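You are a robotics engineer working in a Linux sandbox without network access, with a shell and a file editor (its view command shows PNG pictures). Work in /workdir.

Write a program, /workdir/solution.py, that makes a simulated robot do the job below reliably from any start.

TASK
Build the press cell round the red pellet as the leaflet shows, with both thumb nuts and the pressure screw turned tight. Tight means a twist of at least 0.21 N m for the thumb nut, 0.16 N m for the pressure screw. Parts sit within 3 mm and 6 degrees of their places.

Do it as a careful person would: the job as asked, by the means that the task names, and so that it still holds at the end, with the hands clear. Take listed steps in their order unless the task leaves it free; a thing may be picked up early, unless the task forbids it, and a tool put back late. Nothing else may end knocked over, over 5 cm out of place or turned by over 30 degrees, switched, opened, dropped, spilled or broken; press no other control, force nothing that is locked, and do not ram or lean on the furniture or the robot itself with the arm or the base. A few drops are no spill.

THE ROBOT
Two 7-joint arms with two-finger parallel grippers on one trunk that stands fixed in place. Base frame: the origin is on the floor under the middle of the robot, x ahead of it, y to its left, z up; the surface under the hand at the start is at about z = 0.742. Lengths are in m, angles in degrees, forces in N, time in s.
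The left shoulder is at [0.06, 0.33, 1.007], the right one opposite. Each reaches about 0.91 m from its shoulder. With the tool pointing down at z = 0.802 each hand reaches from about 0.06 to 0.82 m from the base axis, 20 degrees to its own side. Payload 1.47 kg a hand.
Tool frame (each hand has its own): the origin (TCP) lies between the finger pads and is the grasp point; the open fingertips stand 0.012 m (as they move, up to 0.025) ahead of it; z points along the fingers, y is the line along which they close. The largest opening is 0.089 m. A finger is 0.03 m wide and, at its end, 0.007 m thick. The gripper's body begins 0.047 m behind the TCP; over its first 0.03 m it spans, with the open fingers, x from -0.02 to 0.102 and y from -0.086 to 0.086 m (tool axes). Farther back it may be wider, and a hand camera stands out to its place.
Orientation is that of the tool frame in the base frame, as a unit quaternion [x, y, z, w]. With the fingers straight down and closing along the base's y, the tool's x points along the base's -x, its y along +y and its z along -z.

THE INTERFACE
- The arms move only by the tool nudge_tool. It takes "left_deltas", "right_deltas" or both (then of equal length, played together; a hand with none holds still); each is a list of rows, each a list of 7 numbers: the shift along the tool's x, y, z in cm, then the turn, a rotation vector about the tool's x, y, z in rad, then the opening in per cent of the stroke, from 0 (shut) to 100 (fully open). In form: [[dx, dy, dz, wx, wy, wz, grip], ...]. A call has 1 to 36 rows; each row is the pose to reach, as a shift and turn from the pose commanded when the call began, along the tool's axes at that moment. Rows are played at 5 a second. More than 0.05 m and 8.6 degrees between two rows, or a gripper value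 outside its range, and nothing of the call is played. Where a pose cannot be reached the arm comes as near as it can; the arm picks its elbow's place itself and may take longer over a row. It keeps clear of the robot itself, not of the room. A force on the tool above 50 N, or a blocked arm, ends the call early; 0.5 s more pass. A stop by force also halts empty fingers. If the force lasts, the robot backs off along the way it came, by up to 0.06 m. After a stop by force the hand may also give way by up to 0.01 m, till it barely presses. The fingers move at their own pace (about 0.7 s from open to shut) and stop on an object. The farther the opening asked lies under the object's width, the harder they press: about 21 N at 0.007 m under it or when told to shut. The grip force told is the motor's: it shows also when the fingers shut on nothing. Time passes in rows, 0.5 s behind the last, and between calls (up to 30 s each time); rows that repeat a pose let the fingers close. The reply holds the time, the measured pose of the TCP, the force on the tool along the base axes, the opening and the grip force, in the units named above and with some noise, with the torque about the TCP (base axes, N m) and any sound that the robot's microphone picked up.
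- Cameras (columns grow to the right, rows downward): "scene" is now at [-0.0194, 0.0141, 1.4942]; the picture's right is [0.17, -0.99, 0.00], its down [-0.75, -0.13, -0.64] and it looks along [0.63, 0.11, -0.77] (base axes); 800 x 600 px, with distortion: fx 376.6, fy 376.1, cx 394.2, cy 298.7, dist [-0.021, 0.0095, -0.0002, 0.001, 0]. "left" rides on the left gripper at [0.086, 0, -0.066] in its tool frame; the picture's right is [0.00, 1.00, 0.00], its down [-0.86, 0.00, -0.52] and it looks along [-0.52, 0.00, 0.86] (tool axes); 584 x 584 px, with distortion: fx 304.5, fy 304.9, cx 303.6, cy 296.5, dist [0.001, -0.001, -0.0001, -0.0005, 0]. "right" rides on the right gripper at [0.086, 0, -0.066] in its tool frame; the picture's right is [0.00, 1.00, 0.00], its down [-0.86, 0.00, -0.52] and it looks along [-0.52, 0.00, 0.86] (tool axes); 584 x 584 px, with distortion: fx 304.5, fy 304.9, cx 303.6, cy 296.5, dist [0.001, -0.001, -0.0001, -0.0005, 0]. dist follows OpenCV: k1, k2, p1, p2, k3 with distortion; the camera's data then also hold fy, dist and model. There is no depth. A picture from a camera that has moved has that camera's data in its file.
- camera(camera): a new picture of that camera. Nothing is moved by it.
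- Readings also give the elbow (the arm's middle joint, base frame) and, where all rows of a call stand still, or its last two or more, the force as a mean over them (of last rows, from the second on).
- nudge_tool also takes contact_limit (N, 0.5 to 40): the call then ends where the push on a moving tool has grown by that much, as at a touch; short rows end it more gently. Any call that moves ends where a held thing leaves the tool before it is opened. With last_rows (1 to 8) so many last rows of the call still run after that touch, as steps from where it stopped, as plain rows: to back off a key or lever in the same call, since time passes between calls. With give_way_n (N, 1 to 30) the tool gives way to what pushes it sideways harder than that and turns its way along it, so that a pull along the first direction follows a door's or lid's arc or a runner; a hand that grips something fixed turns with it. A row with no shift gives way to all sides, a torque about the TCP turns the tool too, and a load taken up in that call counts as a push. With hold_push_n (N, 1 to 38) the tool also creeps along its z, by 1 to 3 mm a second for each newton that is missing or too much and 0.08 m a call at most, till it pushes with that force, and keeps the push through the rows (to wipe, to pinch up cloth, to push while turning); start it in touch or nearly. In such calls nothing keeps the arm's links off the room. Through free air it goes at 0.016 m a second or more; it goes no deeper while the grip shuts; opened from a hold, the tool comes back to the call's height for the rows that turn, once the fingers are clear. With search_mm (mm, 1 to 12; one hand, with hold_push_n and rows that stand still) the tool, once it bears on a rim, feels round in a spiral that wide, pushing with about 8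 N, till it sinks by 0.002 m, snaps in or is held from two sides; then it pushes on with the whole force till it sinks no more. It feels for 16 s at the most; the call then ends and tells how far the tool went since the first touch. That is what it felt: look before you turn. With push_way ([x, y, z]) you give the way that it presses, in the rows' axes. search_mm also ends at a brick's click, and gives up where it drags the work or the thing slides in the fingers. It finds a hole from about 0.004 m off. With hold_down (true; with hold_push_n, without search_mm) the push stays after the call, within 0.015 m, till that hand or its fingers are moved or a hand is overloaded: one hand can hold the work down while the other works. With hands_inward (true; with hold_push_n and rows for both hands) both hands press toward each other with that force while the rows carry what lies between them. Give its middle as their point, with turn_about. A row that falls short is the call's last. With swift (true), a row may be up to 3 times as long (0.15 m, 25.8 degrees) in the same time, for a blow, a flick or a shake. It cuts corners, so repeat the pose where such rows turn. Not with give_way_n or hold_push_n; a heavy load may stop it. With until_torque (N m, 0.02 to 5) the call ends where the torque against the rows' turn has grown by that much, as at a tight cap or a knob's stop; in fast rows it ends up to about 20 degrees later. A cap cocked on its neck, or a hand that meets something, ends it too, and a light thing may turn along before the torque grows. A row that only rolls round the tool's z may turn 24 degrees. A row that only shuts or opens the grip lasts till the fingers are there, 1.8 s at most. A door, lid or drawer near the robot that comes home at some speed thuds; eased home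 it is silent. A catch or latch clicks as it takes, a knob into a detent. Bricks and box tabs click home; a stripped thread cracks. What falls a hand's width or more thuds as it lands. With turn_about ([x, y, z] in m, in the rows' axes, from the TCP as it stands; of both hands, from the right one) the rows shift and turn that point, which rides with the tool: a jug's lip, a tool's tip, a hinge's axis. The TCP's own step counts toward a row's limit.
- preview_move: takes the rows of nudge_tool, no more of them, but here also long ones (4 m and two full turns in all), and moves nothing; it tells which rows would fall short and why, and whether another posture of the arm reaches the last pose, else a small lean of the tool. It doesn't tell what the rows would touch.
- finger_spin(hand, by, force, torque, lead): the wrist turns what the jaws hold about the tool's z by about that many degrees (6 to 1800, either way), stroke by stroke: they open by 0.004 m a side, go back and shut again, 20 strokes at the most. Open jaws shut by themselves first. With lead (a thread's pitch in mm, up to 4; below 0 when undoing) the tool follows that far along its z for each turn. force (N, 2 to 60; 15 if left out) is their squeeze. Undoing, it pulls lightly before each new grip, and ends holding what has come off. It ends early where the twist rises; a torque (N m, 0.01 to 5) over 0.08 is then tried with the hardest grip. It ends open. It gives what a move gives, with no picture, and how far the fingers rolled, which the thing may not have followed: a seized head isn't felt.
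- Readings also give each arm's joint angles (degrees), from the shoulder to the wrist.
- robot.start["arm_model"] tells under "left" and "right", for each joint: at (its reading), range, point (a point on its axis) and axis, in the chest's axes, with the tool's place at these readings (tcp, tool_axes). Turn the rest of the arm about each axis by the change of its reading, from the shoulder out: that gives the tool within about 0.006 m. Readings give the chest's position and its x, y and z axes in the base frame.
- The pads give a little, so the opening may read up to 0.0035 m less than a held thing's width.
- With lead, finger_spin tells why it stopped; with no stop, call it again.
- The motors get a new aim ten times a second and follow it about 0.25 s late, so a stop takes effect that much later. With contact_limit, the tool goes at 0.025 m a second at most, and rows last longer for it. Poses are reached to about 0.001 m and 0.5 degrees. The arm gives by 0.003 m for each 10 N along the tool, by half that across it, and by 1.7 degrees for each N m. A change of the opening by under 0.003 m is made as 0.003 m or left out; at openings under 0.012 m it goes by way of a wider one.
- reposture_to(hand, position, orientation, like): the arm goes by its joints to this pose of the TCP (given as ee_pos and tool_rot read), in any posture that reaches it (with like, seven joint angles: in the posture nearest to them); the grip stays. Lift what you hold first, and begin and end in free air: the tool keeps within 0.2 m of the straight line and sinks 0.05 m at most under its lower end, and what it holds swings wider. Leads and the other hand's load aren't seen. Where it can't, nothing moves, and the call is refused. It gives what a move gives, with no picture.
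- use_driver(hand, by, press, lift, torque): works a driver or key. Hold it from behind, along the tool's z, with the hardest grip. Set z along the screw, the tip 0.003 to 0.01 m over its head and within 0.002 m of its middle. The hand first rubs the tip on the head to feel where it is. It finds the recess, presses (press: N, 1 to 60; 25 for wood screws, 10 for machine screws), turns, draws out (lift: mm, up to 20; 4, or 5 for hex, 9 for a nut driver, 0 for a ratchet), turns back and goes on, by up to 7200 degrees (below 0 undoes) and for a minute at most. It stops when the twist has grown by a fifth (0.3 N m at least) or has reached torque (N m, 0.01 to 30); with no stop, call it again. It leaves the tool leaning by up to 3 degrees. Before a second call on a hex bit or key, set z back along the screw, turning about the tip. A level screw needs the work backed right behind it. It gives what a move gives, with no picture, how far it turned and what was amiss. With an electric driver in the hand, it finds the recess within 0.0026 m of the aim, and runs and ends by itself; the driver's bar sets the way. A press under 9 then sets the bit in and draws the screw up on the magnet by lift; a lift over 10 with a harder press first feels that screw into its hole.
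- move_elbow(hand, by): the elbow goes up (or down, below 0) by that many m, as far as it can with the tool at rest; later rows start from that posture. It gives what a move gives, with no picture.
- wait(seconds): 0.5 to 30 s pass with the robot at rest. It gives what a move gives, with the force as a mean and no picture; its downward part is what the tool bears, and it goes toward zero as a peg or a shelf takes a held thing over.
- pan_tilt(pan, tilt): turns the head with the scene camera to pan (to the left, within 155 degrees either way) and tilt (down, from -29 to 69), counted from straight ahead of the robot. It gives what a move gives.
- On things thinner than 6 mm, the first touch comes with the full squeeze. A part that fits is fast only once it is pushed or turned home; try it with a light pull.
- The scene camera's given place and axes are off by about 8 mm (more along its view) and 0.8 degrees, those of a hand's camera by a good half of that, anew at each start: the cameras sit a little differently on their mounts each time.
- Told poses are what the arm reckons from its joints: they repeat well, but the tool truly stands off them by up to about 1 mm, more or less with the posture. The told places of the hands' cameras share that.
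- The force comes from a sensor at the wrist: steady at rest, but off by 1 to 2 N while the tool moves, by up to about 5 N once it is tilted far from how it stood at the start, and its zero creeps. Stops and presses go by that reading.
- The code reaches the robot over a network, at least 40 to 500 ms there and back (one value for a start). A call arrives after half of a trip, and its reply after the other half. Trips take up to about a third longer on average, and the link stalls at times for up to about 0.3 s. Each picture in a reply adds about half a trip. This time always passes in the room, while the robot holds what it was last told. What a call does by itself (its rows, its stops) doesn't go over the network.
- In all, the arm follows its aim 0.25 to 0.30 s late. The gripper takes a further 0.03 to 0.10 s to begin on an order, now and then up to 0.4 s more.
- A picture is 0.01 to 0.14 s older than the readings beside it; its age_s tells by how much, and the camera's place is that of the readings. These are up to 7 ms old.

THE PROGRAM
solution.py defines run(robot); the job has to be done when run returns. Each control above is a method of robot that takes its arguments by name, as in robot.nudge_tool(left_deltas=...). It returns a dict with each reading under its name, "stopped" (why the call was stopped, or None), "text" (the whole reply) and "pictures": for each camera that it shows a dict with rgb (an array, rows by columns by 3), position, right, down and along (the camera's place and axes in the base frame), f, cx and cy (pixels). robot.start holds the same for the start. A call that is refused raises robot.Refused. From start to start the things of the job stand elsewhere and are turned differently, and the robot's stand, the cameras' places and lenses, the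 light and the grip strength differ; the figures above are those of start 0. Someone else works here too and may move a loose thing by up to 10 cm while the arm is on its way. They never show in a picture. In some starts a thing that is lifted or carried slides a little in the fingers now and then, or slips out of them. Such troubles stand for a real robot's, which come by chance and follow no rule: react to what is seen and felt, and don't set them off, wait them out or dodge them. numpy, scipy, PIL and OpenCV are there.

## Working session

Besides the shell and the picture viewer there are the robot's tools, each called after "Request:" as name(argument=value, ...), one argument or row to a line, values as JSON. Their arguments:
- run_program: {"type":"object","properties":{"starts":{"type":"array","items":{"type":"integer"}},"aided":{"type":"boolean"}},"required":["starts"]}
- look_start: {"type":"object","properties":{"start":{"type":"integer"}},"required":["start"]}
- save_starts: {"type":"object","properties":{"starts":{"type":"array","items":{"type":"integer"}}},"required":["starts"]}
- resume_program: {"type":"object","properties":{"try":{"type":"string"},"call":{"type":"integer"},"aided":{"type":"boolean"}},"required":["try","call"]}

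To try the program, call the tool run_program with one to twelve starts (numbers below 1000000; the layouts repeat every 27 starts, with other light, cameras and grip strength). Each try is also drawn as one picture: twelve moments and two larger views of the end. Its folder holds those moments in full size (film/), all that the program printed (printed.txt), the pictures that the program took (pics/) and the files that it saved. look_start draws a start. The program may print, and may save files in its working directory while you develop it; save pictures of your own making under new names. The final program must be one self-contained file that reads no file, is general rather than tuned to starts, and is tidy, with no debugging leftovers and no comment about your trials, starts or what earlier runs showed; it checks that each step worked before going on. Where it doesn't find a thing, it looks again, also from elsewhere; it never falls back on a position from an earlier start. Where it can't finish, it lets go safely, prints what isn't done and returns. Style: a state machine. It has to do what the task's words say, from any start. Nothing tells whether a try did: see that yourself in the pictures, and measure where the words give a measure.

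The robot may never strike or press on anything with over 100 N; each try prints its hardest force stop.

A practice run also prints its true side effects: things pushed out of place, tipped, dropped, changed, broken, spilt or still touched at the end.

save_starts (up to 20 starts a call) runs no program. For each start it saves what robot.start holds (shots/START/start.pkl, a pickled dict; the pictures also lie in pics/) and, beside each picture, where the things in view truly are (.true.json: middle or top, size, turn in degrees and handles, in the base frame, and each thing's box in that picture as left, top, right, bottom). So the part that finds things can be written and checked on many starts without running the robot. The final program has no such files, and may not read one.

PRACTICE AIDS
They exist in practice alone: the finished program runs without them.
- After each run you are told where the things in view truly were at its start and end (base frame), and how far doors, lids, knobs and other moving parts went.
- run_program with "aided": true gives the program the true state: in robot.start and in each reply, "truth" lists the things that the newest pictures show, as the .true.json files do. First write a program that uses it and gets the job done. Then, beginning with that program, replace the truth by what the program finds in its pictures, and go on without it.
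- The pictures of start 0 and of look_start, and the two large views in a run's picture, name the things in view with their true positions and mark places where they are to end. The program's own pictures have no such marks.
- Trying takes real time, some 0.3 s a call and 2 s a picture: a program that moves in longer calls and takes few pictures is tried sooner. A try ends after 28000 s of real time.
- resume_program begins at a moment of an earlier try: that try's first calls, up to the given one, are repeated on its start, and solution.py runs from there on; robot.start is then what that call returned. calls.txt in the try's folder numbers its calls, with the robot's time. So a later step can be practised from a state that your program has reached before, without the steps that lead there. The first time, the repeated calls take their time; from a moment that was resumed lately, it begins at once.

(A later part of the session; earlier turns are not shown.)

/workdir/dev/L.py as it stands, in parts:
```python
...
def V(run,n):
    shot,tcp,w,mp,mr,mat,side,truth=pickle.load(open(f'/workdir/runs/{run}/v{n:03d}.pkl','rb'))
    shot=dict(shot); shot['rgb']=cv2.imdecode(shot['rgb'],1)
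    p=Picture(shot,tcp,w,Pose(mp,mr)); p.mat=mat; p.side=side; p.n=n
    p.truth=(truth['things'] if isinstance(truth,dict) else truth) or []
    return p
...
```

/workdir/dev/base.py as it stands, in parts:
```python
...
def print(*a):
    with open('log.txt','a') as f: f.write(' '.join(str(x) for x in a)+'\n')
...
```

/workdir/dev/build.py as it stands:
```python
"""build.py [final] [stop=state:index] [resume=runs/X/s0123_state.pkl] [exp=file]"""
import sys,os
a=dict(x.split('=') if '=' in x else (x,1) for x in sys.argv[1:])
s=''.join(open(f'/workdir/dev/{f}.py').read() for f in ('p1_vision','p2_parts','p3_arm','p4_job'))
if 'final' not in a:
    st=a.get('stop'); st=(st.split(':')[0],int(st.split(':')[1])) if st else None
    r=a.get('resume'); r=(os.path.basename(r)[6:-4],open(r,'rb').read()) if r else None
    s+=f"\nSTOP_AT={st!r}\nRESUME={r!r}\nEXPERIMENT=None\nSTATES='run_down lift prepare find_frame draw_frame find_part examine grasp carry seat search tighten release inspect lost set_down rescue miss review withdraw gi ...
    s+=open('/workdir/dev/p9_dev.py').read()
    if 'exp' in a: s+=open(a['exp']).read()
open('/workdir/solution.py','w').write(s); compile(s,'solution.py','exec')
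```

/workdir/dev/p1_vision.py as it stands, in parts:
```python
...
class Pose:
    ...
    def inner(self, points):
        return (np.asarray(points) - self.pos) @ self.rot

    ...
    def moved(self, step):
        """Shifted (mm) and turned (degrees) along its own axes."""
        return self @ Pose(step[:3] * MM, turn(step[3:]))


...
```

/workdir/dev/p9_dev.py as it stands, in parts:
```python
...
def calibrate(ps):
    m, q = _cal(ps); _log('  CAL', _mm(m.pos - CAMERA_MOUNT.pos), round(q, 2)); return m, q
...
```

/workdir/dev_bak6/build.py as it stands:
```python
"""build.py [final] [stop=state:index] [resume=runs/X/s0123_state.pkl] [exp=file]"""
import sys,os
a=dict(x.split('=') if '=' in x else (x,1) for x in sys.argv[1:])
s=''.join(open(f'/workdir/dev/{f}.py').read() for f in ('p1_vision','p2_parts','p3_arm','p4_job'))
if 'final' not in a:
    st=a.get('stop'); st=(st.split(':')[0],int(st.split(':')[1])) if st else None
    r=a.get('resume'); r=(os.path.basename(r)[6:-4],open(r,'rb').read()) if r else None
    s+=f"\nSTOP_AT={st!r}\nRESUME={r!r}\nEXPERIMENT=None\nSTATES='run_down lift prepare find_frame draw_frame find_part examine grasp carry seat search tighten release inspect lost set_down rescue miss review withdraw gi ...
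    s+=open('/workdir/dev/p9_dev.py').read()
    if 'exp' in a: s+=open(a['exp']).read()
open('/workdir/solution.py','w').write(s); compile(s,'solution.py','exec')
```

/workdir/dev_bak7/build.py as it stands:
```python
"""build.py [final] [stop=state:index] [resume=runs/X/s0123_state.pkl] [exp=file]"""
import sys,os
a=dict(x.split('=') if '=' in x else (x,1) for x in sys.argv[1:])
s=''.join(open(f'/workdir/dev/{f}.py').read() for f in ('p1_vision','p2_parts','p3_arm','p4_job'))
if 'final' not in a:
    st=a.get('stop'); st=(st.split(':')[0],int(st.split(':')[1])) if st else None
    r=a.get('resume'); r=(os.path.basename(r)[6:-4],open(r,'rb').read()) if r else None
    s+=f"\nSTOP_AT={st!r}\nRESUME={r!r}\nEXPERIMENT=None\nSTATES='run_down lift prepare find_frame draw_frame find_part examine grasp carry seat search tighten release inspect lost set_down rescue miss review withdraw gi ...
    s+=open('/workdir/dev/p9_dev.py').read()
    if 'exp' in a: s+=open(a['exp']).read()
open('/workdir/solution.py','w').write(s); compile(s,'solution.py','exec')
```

```bash
cd /workdir && awk '/^RUN_DOWN thumb/{f=1} /^FIND_PART/{f=0} f' runs/053_start1186/log.txt | sed -E 's/ j .*\]//; s/\[ *([-0-9.]+) +([-0-9.]+) +([-0-9.]+) *\]/\1,\2,\3/' | cut -c1-150 | awk 'NR<=62'
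```

```text
RUN_DOWN thumb nut c430 t736
    c431 t798 r finger_spin {'by': 1080.0, 'force': 20, 'torque': 0.28350000000000003, 'lead': 1.25} 430.1,10.4,897.2 yaw132.7 [ 0.5 -0.5] F [-0.3, -0
      | fingers rolled: 1080.0
      | strokes: 7
    c432 t798 r 1  430.3,10.5,897. yaw132.7 [-0.  -0.1] F [0.0, -0.3, 0.3] Mz 0.0 w 41.8 0.1 j  
    c433 t800 r 2  430.1,11.8,897. yaw132.7 [-0.  -0.1] F [0.0, -0.4, 0.4] Mz 0.0 w 41.8 0.0 j  
    c434 t801 r 2  430.4,10.7,897.2 yaw132.7 [-0.  -0.1] F [0.0, -0.4, 0.6] Mz 0.0 w 41.8 0.0 j  
    c435 t861 r finger_spin {'by': 1080.0, 'force': 20, 'torque': 0.28350000000000003, 'lead': 1.25} 429.5,10.1,894.4 yaw72.0 [-0.5  0.1] F [-0.1, 0.0
      | fingers rolled: 960.0
      | strokes: 6
    c436 t862 r 1  430.3,11.2,893.2 yaw72.0 [0.1 0.3] F [-0.6, -0.2, 0.8] Mz 0.02 w 41.8 0.0 j  
    c437 t909 r finger_spin {'by': 360.0, 'force': 20, 'torque': 0.28350000000000003, 'lead': 1.25} 429.4,11.,892.2 yaw-50.4 [0.5 0.4] F [-0.2, -0.3, 
      | fingers rolled: 272.0
      | strokes: 6
      | stopped: the twist at the wrist rose to the torque asked for
    c438 t910 r 1  430.7,11.5,893.4 yaw-50.4 [-0.1  0.4] F [-0.3, -0.2, 0.5] Mz 0.02 w 42.5 0.1 j  
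    c439 t911 r 2  429.2,11.3,893.3 yaw-50.4 [-0.  -0.1] F [-0.3, -0.5, 0.6] Mz 0.01 w 42.5 0.0 j  
    c440 t912 r 2  430.6,11.5,893.1 yaw-50.4 [-0.  -0.1] F [-0.3, -0.7, 0.5] Mz 0.01 w 42.5 0.1 j  
TIGHTEN thumb nut c440 t912
    c441 t913 r 3  430.4,11.5,893.1 yaw-50.4 [ 0.1 -0.6] F [-0.6, -0.6, 0.3] Mz 0.0 w 39.7 0.1 j  
    c442 t915 r 5  429.3,10.9,893.6 yaw-77.3 [-0.   0.3] F [-0.2, -0.6, 0.1] Mz 0.01 w 39.7 0.0 j  
    c443 t916 r 2  431.,11.1,893.7 yaw-77.3 [-0.   0.3] F [-0.2, -0.2, 0.3] Mz 0.01 w 39.7 0.1 j  
    c444 t917 r 2  429.7,10.6,893.7 yaw-77.2 [-0.4 -0.4] F [-0.3, -0.1, 0.4] Mz 0.01 w 39.7 0.1 j  
    c445 t919 r 3  429.5,10.6,893.7 yaw-77.2 [-0.4 -0.4] F [-2.0, -1.5, 1.7] Mz -0.02 w 27.3 23.3 j  
    c446 t920 r 2  429.5,10.7,893.7 yaw-79.6 [-0.5 -0.2] F [-0.5, -0.4, 0.5] Mz 0.17 w 27.3 23.4 j  
    c447 t921 r 2  429.5,10.8,893.7 yaw-81.6 [-0.5 -0.2] F [-0.3, -0.4, 0.6] Mz 0.26 w 27.3 24.0 j  
    c448 t922 r 2  429.4,10.9,893.7 yaw-84.1 [-0.5 -0.2] F [0.1, -0.1, 0.6] Mz 0.26 w 27.6 24.2 j  
    c449 t923 r 2  429.3,11.1,893.6 yaw-87.0 [-0.5 -0.5] F [-0.7, -0.2, 0.7] Mz 0.22 w 27.6 23.8 j  
    c450 t925 r 2  429.3,11.,893.6 yaw-89.5 [-0.5 -0.3] F [-0.5, -0.4, 0.7] Mz 0.19 w 27.6 23.4 j  
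    c451 t926 r 2  429.4,11.,893.6 yaw-91.9 [-0.1 -0.4] F [0.1, 0.0, 0.6] Mz 0.19 w 27.9 23.7 j  
    c452 t927 r 2  429.4,11.,893.6 yaw-94.5 [-0.2 -0.3] F [0.1, -0.4, 0.8] Mz 0.17 w 27.9 24.4 j  
    c453 t928 r 2  429.4,11.,893.6 yaw-97.0 [-0.1 -0.2] F [-0.3, -0.5, 0.6] Mz 0.13 w 27.9 24.2 j  
    c454 t929 r 2  429.5,11.,893.6 yaw-99.4 [-0.3 -0.2] F [-0.3, -0.1, 0.6] Mz 0.11 w 27.9 24.0 j  
    c455 t930 r 2  429.5,11.1,893.5 yaw-102.2 [-0.2 -0.1] F [-0.2, -0.7, 0.4] Mz 0.06 w 27.6 23.7 j  
    c456 t932 r 6  429.4,11.2,893.5 yaw118.2 [-0.4 -0.4] F [-0.9, -0.9, 0.2] Mz 0.16 w 27.9 23.8 j  
    c457 t934 r 3  429.3,10.8,893.6 yaw117.5 [-0.4 -0.4] F [-0.1, -0.8, 0.3] Mz 0.01 w 38.7 0.0 j  
    c458 t940 r 29  430.2,10.6,894.2 yaw-77.2 [ 0.1 -0.1] F [-0.4, -0.4, 0.7] Mz 0.0 w 38.7 0.2 
    c459 t941 r 2  430.,11.3,893. yaw-77.2 [0.1 0.1] F [-0.2, -0.5, 0.7] Mz 0.01 w 38.7 0.0 j  
    c460 t943 r 3  429.5,11.2,893.1 yaw-77.4 [0.1 0.1] F [-2.9, -1.3, 1.3] Mz -0.04 w 27.6 24.4 j  
    c461 t944 r 2  429.6,11.,893. yaw-79.4 [-0.   0.3] F [-3.7, -1.9, 1.3] Mz 0.09 w 27.3 24.1 j  
    c462 t945 r 2  429.6,11.1,892.9 yaw-81.6 [-0.1  0.2] F [-3.5, -2.5, 1.1] Mz 0.17 w 26.7 24.0 j  
    c463 t946 r 2  429.5,11.2,892.9 yaw-84.0 [0.1 0.2] F [-3.5, -1.8, 1.3] Mz 0.25 w 27.3 24.1 j  
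    c464 t948 r 2  429.5,11.6,892.9 yaw-86.4 [0.1 0.1] F [-3.1, 0.1, 0.9] Mz 0.26 w 27.6 23.8 j  
    c465 t949 r 2  429.6,11.3,892.9 yaw-88.9 [0.1 0.2] F [-4.4, -1.7, 1.6] Mz 0.22 w 27.6 24.0 j  
    c466 t950 r 2  429.6,11.5,892.8 yaw-91.6 [0.2 0.2] F [-3.5, 0.1, 0.4] Mz 0.2 w 27.6 23.3 j  
    c467 t951 r 2  429.6,11.1,892.7 yaw-94.2 [0.2 0.2] F [-3.0, -1.2, 0.9] Mz 0.13 w 27.9 24.4 j  
    c468 t952 r 2  429.7,11.6,892.7 yaw-96.8 [0.  0.3] F [-3.7, -1.4, 1.2] Mz 0.15 w 27.9 24.1 j  
    c469 t954 r 2  429.7,11.1,892.7 yaw-99.1 [0.1 0.2] F [-3.6, 0.0, 0.8] Mz 0.12 w 27.9 23.8 j  
    c470 t955 r 2  429.7,11.6,892.6 yaw-101.9 [ 0.1 -0.1] F [-3.0, -0.3, 1.2] Mz 0.09 w 27.9 23.9 j  
    c471 t957 r 6  429.5,11.,892.6 yaw117.9 [-0.1  0.1] F [-1.0, -0.7, 0.7] Mz 0.17 w 27.6 23.8 j  
    c472 t958 r 3  430.5,11.2,892.6 yaw117.9 [-0.1  0.1] F [-0.7, -0.4, 0.3] Mz 0.0 w 38.7 0.1 j  
    c473 t965 r 29  430.1,10.5,894.1 yaw-77.4 [ 0.2 -0.1] F [-0.2, -0.7, 0.8] Mz 0.0 w 38.7 0.1 
    c474 t966 r 2  429.7,12.,892.2 yaw-77.4 [-0.2 -0.3] F [-0.2, -0.6, 0.4] Mz 0.01 w 38.7 0.1 j  
    c475 t967 r 2  429.8,11.,893.8 yaw-77.4 [-0.2 -0.3] F [-0.4, -0.5, 0.6] Mz 0.0 w 38.7 0.1 j  
    c476 t968 r 3  429.4,11.,893.9 yaw-77.5 [-0.3 -0.2] F [-2.8, -1.8, 1.7] Mz -0.01 w 27.6 24.0 j  
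    c477 t970 r 2  429.5,10.8,893.8 yaw-79.8 [-0.5  0.1] F [-3.5, -2.0, 1.2] Mz -0.01 w 27.3 23.8 j  
    c478 t971 r 2  429.4,11.,893.7 yaw-82.3 [-0.6  0. ] F [-3.6, -1.9, 1.4] Mz 0.12 w 27.3 24.0 j  
    c479 t972 r 2  429.5,11.1,893.7 yaw-84.4 [-0.7  0.1] F [-3.1, -1.7, 1.1] Mz 0.22 w 27.3 24.0 j  
    c480 t973 r 2  429.5,11.3,893.7 yaw-86.8 [-0.2  0.2] F [-0.8, -1.1, 0.4] Mz 0.32 w 27.3 24.1 j  
RELEASE thumb nut c480 t973
    c481 t974 r 3  430.,11.3,894. yaw-87.6 [-0.3  0.2] F [-0.3, -0.8, 0.5] Mz 0.0 w 39.7 0.2 j  
    c482 t976 r 2  429.7,10.8,913.7 yaw-87.4 [-0.2  0.1] F [-0.4, 0.0, 0.6] Mz 0.0 w 39.7 0.1 j  
```

```bash
cd /workdir && awk '/^FIND_PART blue bridge/{f=1} /^FIND_PART washer/{f=0} f' runs/053_start208/log.txt | grep -v "^    \|SPOT" | cut -c1-170; grep CAL runs/053_start208/log.txt runs/053_start1063/log.txt
```

```text
FIND_PART blue bridge c280 t427
EXAMINE blue bridge c284 t435
  LOOSE blue bridge [78, 79] [ 695.9 -178.9  745.7] yaw84.8 score 0.93 true None
GRASP blue bridge c290 t442
  ROOM blue bridge 14.7 slide 0.0
LIFT blue bridge c296 t453
  HOLD blue bridge 80 was [ 0.2  0.  26.7] moved [-0.2 -0.   1. ] lean 0.1->0.1 score 0.79 true
  held [ 0.2  0.  26.7] [0.  0.1 0. ]
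CARRY blue bridge c298 t455
  HOLD blue bridge 81 was [-0.1 -0.  27.7] moved [-0.1 -0.  -0.2] lean 0.1->0.3 score 0.82 true
  FIT frame [81] [486.9  52.  741.5] yaw-143.8 tilt0.0 d [ 0.4  0.5 -0.5] [ 0.   0.  -0.3] score 0.57 share 0.78
  HOLD blue bridge 83 was [-0.1 -0.  27.7] moved [-0.1 -0.1 -0.2] lean 0.1->0.3 score 0.84 true
  FIT frame [82, 83] [486.8  51.5 741.7] yaw-144.0 tilt0.0 d [ 0.4  0.3 -0.3] [ 0.   0.  -0.2] score 0.63 share 0.78
SEAT blue bridge c305 t468
  TRY blue bridge off [-0.2 -0.4] [-0.  -0.7] yaw 0.1 tilt 0.4 touch True h 133.7 stop 105.7
  HOLD blue bridge 84 was [-0.1 -0.  27.7] moved [-0.  -0.1 -0.2] lean 0.1->0.3 score 0.83 true
  TRY blue bridge off [0.  0.2] [-0.4  0.1] yaw 0.4 tilt 0.1 touch True h 133.6 stop 105.7
  HOLD blue bridge 85 was [-0.1 -0.  27.7] moved [-0.1 -0.1 -0.2] lean 0.1->0.3 score 0.83 true
  TRY blue bridge off [-0.1 -0.5] [-0.4 -0.2] yaw -0.3 tilt 0.1 touch True h 133.7 stop 105.7
  HOLD blue bridge 86 was [-0.1 -0.  27.7] moved [-0.1 -0.1 -0.2] lean 0.1->0.3 score 0.82 true
  TRY blue bridge off [-0.7  0.3] [-1.   0.5] yaw 0.1 tilt 0.6 touch True h 134.5 stop 105.7
  HOLD blue bridge 87 was [-0.1 -0.  27.7] moved [-0.1 -0.1 -0.2] lean 0.1->0.3 score 0.82 true
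  TRY blue bridge off [ 0.1 -0.1] [-0.1 -0.8] yaw 0.1 tilt 0.5 touch True h 132.4 stop 105.7
  HOLD blue bridge 88 was [-0.1 -0.  27.7] moved [-0.1 -0.1 -0.2] lean 0.1->0.4 score 0.84 true
  TRY blue bridge off [0.7 0.3] [-0.2  0.3] yaw 0.1 tilt 0.4 touch True h 133.3 stop 105.7
  HOLD blue bridge 89 was [-0.1 -0.  27.7] moved [-0.1 -0.1 -0.2] lean 0.1->0.4 score 0.81 true
  TRY blue bridge off [-0.9  0.3] [-0.8  0.2] yaw 0.1 tilt 0.1 touch True h 133.8 stop 105.7
  HOLD blue bridge 90 was [-0.1 -0.  27.7] moved [-0.1 -0.1 -0.2] lean 0.1->0.4 score 0.83 true
  TRY blue bridge off [ 0.5 -0.6] [ 0.2 -1.2] yaw 0.2 tilt 0.1 touch True h 130.3 stop 105.7
  HOLD blue bridge 91 was [-0.1 -0.  27.7] moved [-0.1 -0.1 -0.2] lean 0.1->0.5 score 0.82 true
  TRY blue bridge off [-1.9  0.7] [-1.8  0.5] yaw -0.2 tilt 0.1 touch True h 133.6 stop 105.7
  HOLD blue bridge 92 was [-0.1 -0.  27.7] moved [-0.1 -0.1 -0.2] lean 0.1->0.5 score 0.83 true
  TRY blue bridge off [-1.1 -0.5] [-0.7 -1.1] yaw -0.1 tilt 0.1 touch True h 132.5 stop 105.7
  HOLD blue bridge 93 was [-0.1 -0.  27.7] moved [-0.1 -0.1 -0.2] lean 0.1->0.5 score 0.83 true
CARRY blue bridge c360 t524
  HOLD blue bridge 94 was [-0.1 -0.  27.7] moved [-0.1  0.  -0.1] lean 0.1->0.5 score 0.79 true
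  FIT frame [94] [487.   52.  741.8] yaw-143.8 tilt0.0 d [-0.5 -0.3 -0.2] [0.  0.  0.2] score 0.60 share 0.78
  HOLD blue bridge 96 was [-0.1 -0.  27.7] moved [-0.1 -0.  -0.2] lean 0.1->0.5 score 0.83 true
  FIT frame [95, 96] [487.1  51.5 741.4] yaw-144.0 tilt0.0 d [ 0.2  0.5 -0.6] [ 0.   0.  -0.1] score 0.63 share 0.78
SEAT blue bridge c366 t531
  TRY blue bridge off [-0.2  0.1] [-0.1  0.3] yaw 0.2 tilt 0.4 touch True h 133.8 stop 105.7
  HOLD blue bridge 97 was [-0.1 -0.  27.7] moved [-0.1 -0.1 -0.2] lean 0.1->0.6 score 0.83 true
  TRY blue bridge off [-0.6 -0.3] [-0.5 -0.5] yaw 0.4 tilt 0.3 touch True h 106.5 stop 105.7
CENTRE blue bridge c375 t546
RELEASE blue bridge c375 t546
INSPECT blue bridge c377 t549
  FIT frame [98, 99] [486.6  52.8 741.4] yaw-143.5 tilt0.0 d [-0.4 -1.4 -0.6] [0.  0.  0.5] score 0.81 share 0.54
  SEATED blue bridge [98, 99] [487.3  52.3 846.2] yaw-143.6 miss [-0.3  0.9 -1.2] score 0.80 share 0.91
runs/053_start208/log.txt:  CAL [1.2 2.1 1.5] 0.94
runs/053_start208/log.txt:  CAL [-1.6 -0.1 10.9] 0.88
runs/053_start1063/log.txt:  CAL [ 1.6 -1.   3.6] 0.95
runs/053_start1063/log.txt:  CAL [ 2.7  1.8 -0.6] 0.95
```

```bash
cd /workdir/dev && cat > t47.py <<'E'
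import L
from L import *
M0=L.CAMERA_MOUNT
for run,ns in (('053_start1104',(1,2,3)),('053_start1186',(4,5,6)),('053_start1027',(1,2,3)),('053_start1038',(1,2,3))):
    ps=[V(run,n) for n in ns]; ref,q=calibrate(ps); d=M0.inner(ref.pos)*1000; out=[]
    for target in ([0,0,24],[0,0,28],[0,0,-24],[20,0,10],[-20,0,10],[0,20,10],[0,-20,10]):
        L.CAMERA_MOUNT=M0.moved(np.r_[d-target,0,0,0]); m,q2=calibrate(ps); out.append((round(1000*float(np.linalg.norm(m.pos-ref.pos)),1),round(float(q2),2)))
    L.CAMERA_MOUNT=M0; print(run,d.round(1),round(q,2),out)
E
python3 t47.py
```

```text
053_start1104 [-0.9 -4.6 19. ] 0.89 [(0.0, 0.89), (8.1, 0.48), (0.0, 0.89), (0.0, 0.89), (0.0, 0.89), (0.0, 0.89), (0.0, 0.89)]
053_start1186 [ -0.7 -11.   -2.4] 0.89 [(0.0, 0.89), (6.1, 0.5), (0.0, 0.89), (0.0, 0.89), (0.0, 0.89), (0.0, 0.89), (0.0, 0.89)]
053_start1027 [-9.   2.2  2.3] 0.92 [(0.0, 0.92), (0.0, 0.92), (0.0, 0.92), (0.0, 0.92), (0.0, 0.92), (0.0, 0.92), (0.0, 0.92)]
053_start1038 [ 4.  -1.7  0.4] 0.94 [(0.0, 0.94), (5.7, 0.56), (0.0, 0.94), (0.0, 0.94), (0.0, 0.94), (0.0, 0.94), (0.0, 0.94)]
```

```bash
cd /workdir && python3 dev/build.py final && rm -rf dev_bak8 && cp -r dev dev_bak8 && diff dev/final_v2.py solution.py; awk 'length>119' solution.py | wc -l; grep -n "open(\|pickle\|truth\|imwrite\|DEV" solution.py; md5sum solution.py
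```

```text
425a426
> LOGS_TO_TINT = np.array([(1, 0, 0), (-1, -1, 1), (0, 1, 0)], np.float32)
511,512c512
<     logs = np.log(colours + 4)
<     return np.stack([logs[..., 0] - logs[..., 1], logs[..., 2] - logs[..., 1], logs[..., 1]], -1)
---
>     return np.log(colours + 4) @ LOGS_TO_TINT
516,518c516,520
<     colours = np.vstack([picture.smooth[::4, ::4].reshape(-1, 3) for picture in pictures])
<     red, green, blue = colours.T
<     return tint(np.median(colours[(green > 1.15 * red) & (green > 1.03 * blue) & (green > 30)], 0))
---
>     """That of the greenest wide patch, whatever the camera's colour cast."""
>     tints = tint(np.vstack([picture.smooth[::4, ::4].reshape(-1, 3) for picture in pictures]))
>     tints = tints[tints[:, 2] >= np.percentile(tints[:, 2], 20)]
>     green = -tints[:, 0] - tints[:, 1] / 2
>     return np.median(tints[green > np.percentile(green, 88) - 0.12], 0)
522,523c524,531
<     seen = tint(colours) - mat
<     return np.max([1 / (1 + (((seen - middle) / tolerance) ** 2).sum(-1) ** 2) for middle, tolerance in tints], 0)
---
>     """From 0 to 1; an overexposed channel may be as bright as the tint needs."""
>     logs, full, misses = np.log(colours + 4), colours > 240, []
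>     for middle, tolerance in tints:
>         seen = logs - (mat + middle) @ np.linalg.inv(LOGS_TO_TINT)
>         level = seen.max(-1, keepdims=True)
>         raised = np.where(full, np.where(full.all(-1, keepdims=True), level.clip(0), level), seen)
>         misses += [((excess @ LOGS_TO_TINT / tolerance) ** 2).sum(-1) for excess in (seen, raised)]
>     return 1 / (1 + np.min(misses, 0) ** 2)
0
5c5e683e2ae4290431dbeb3eea02acab  solution.py
```

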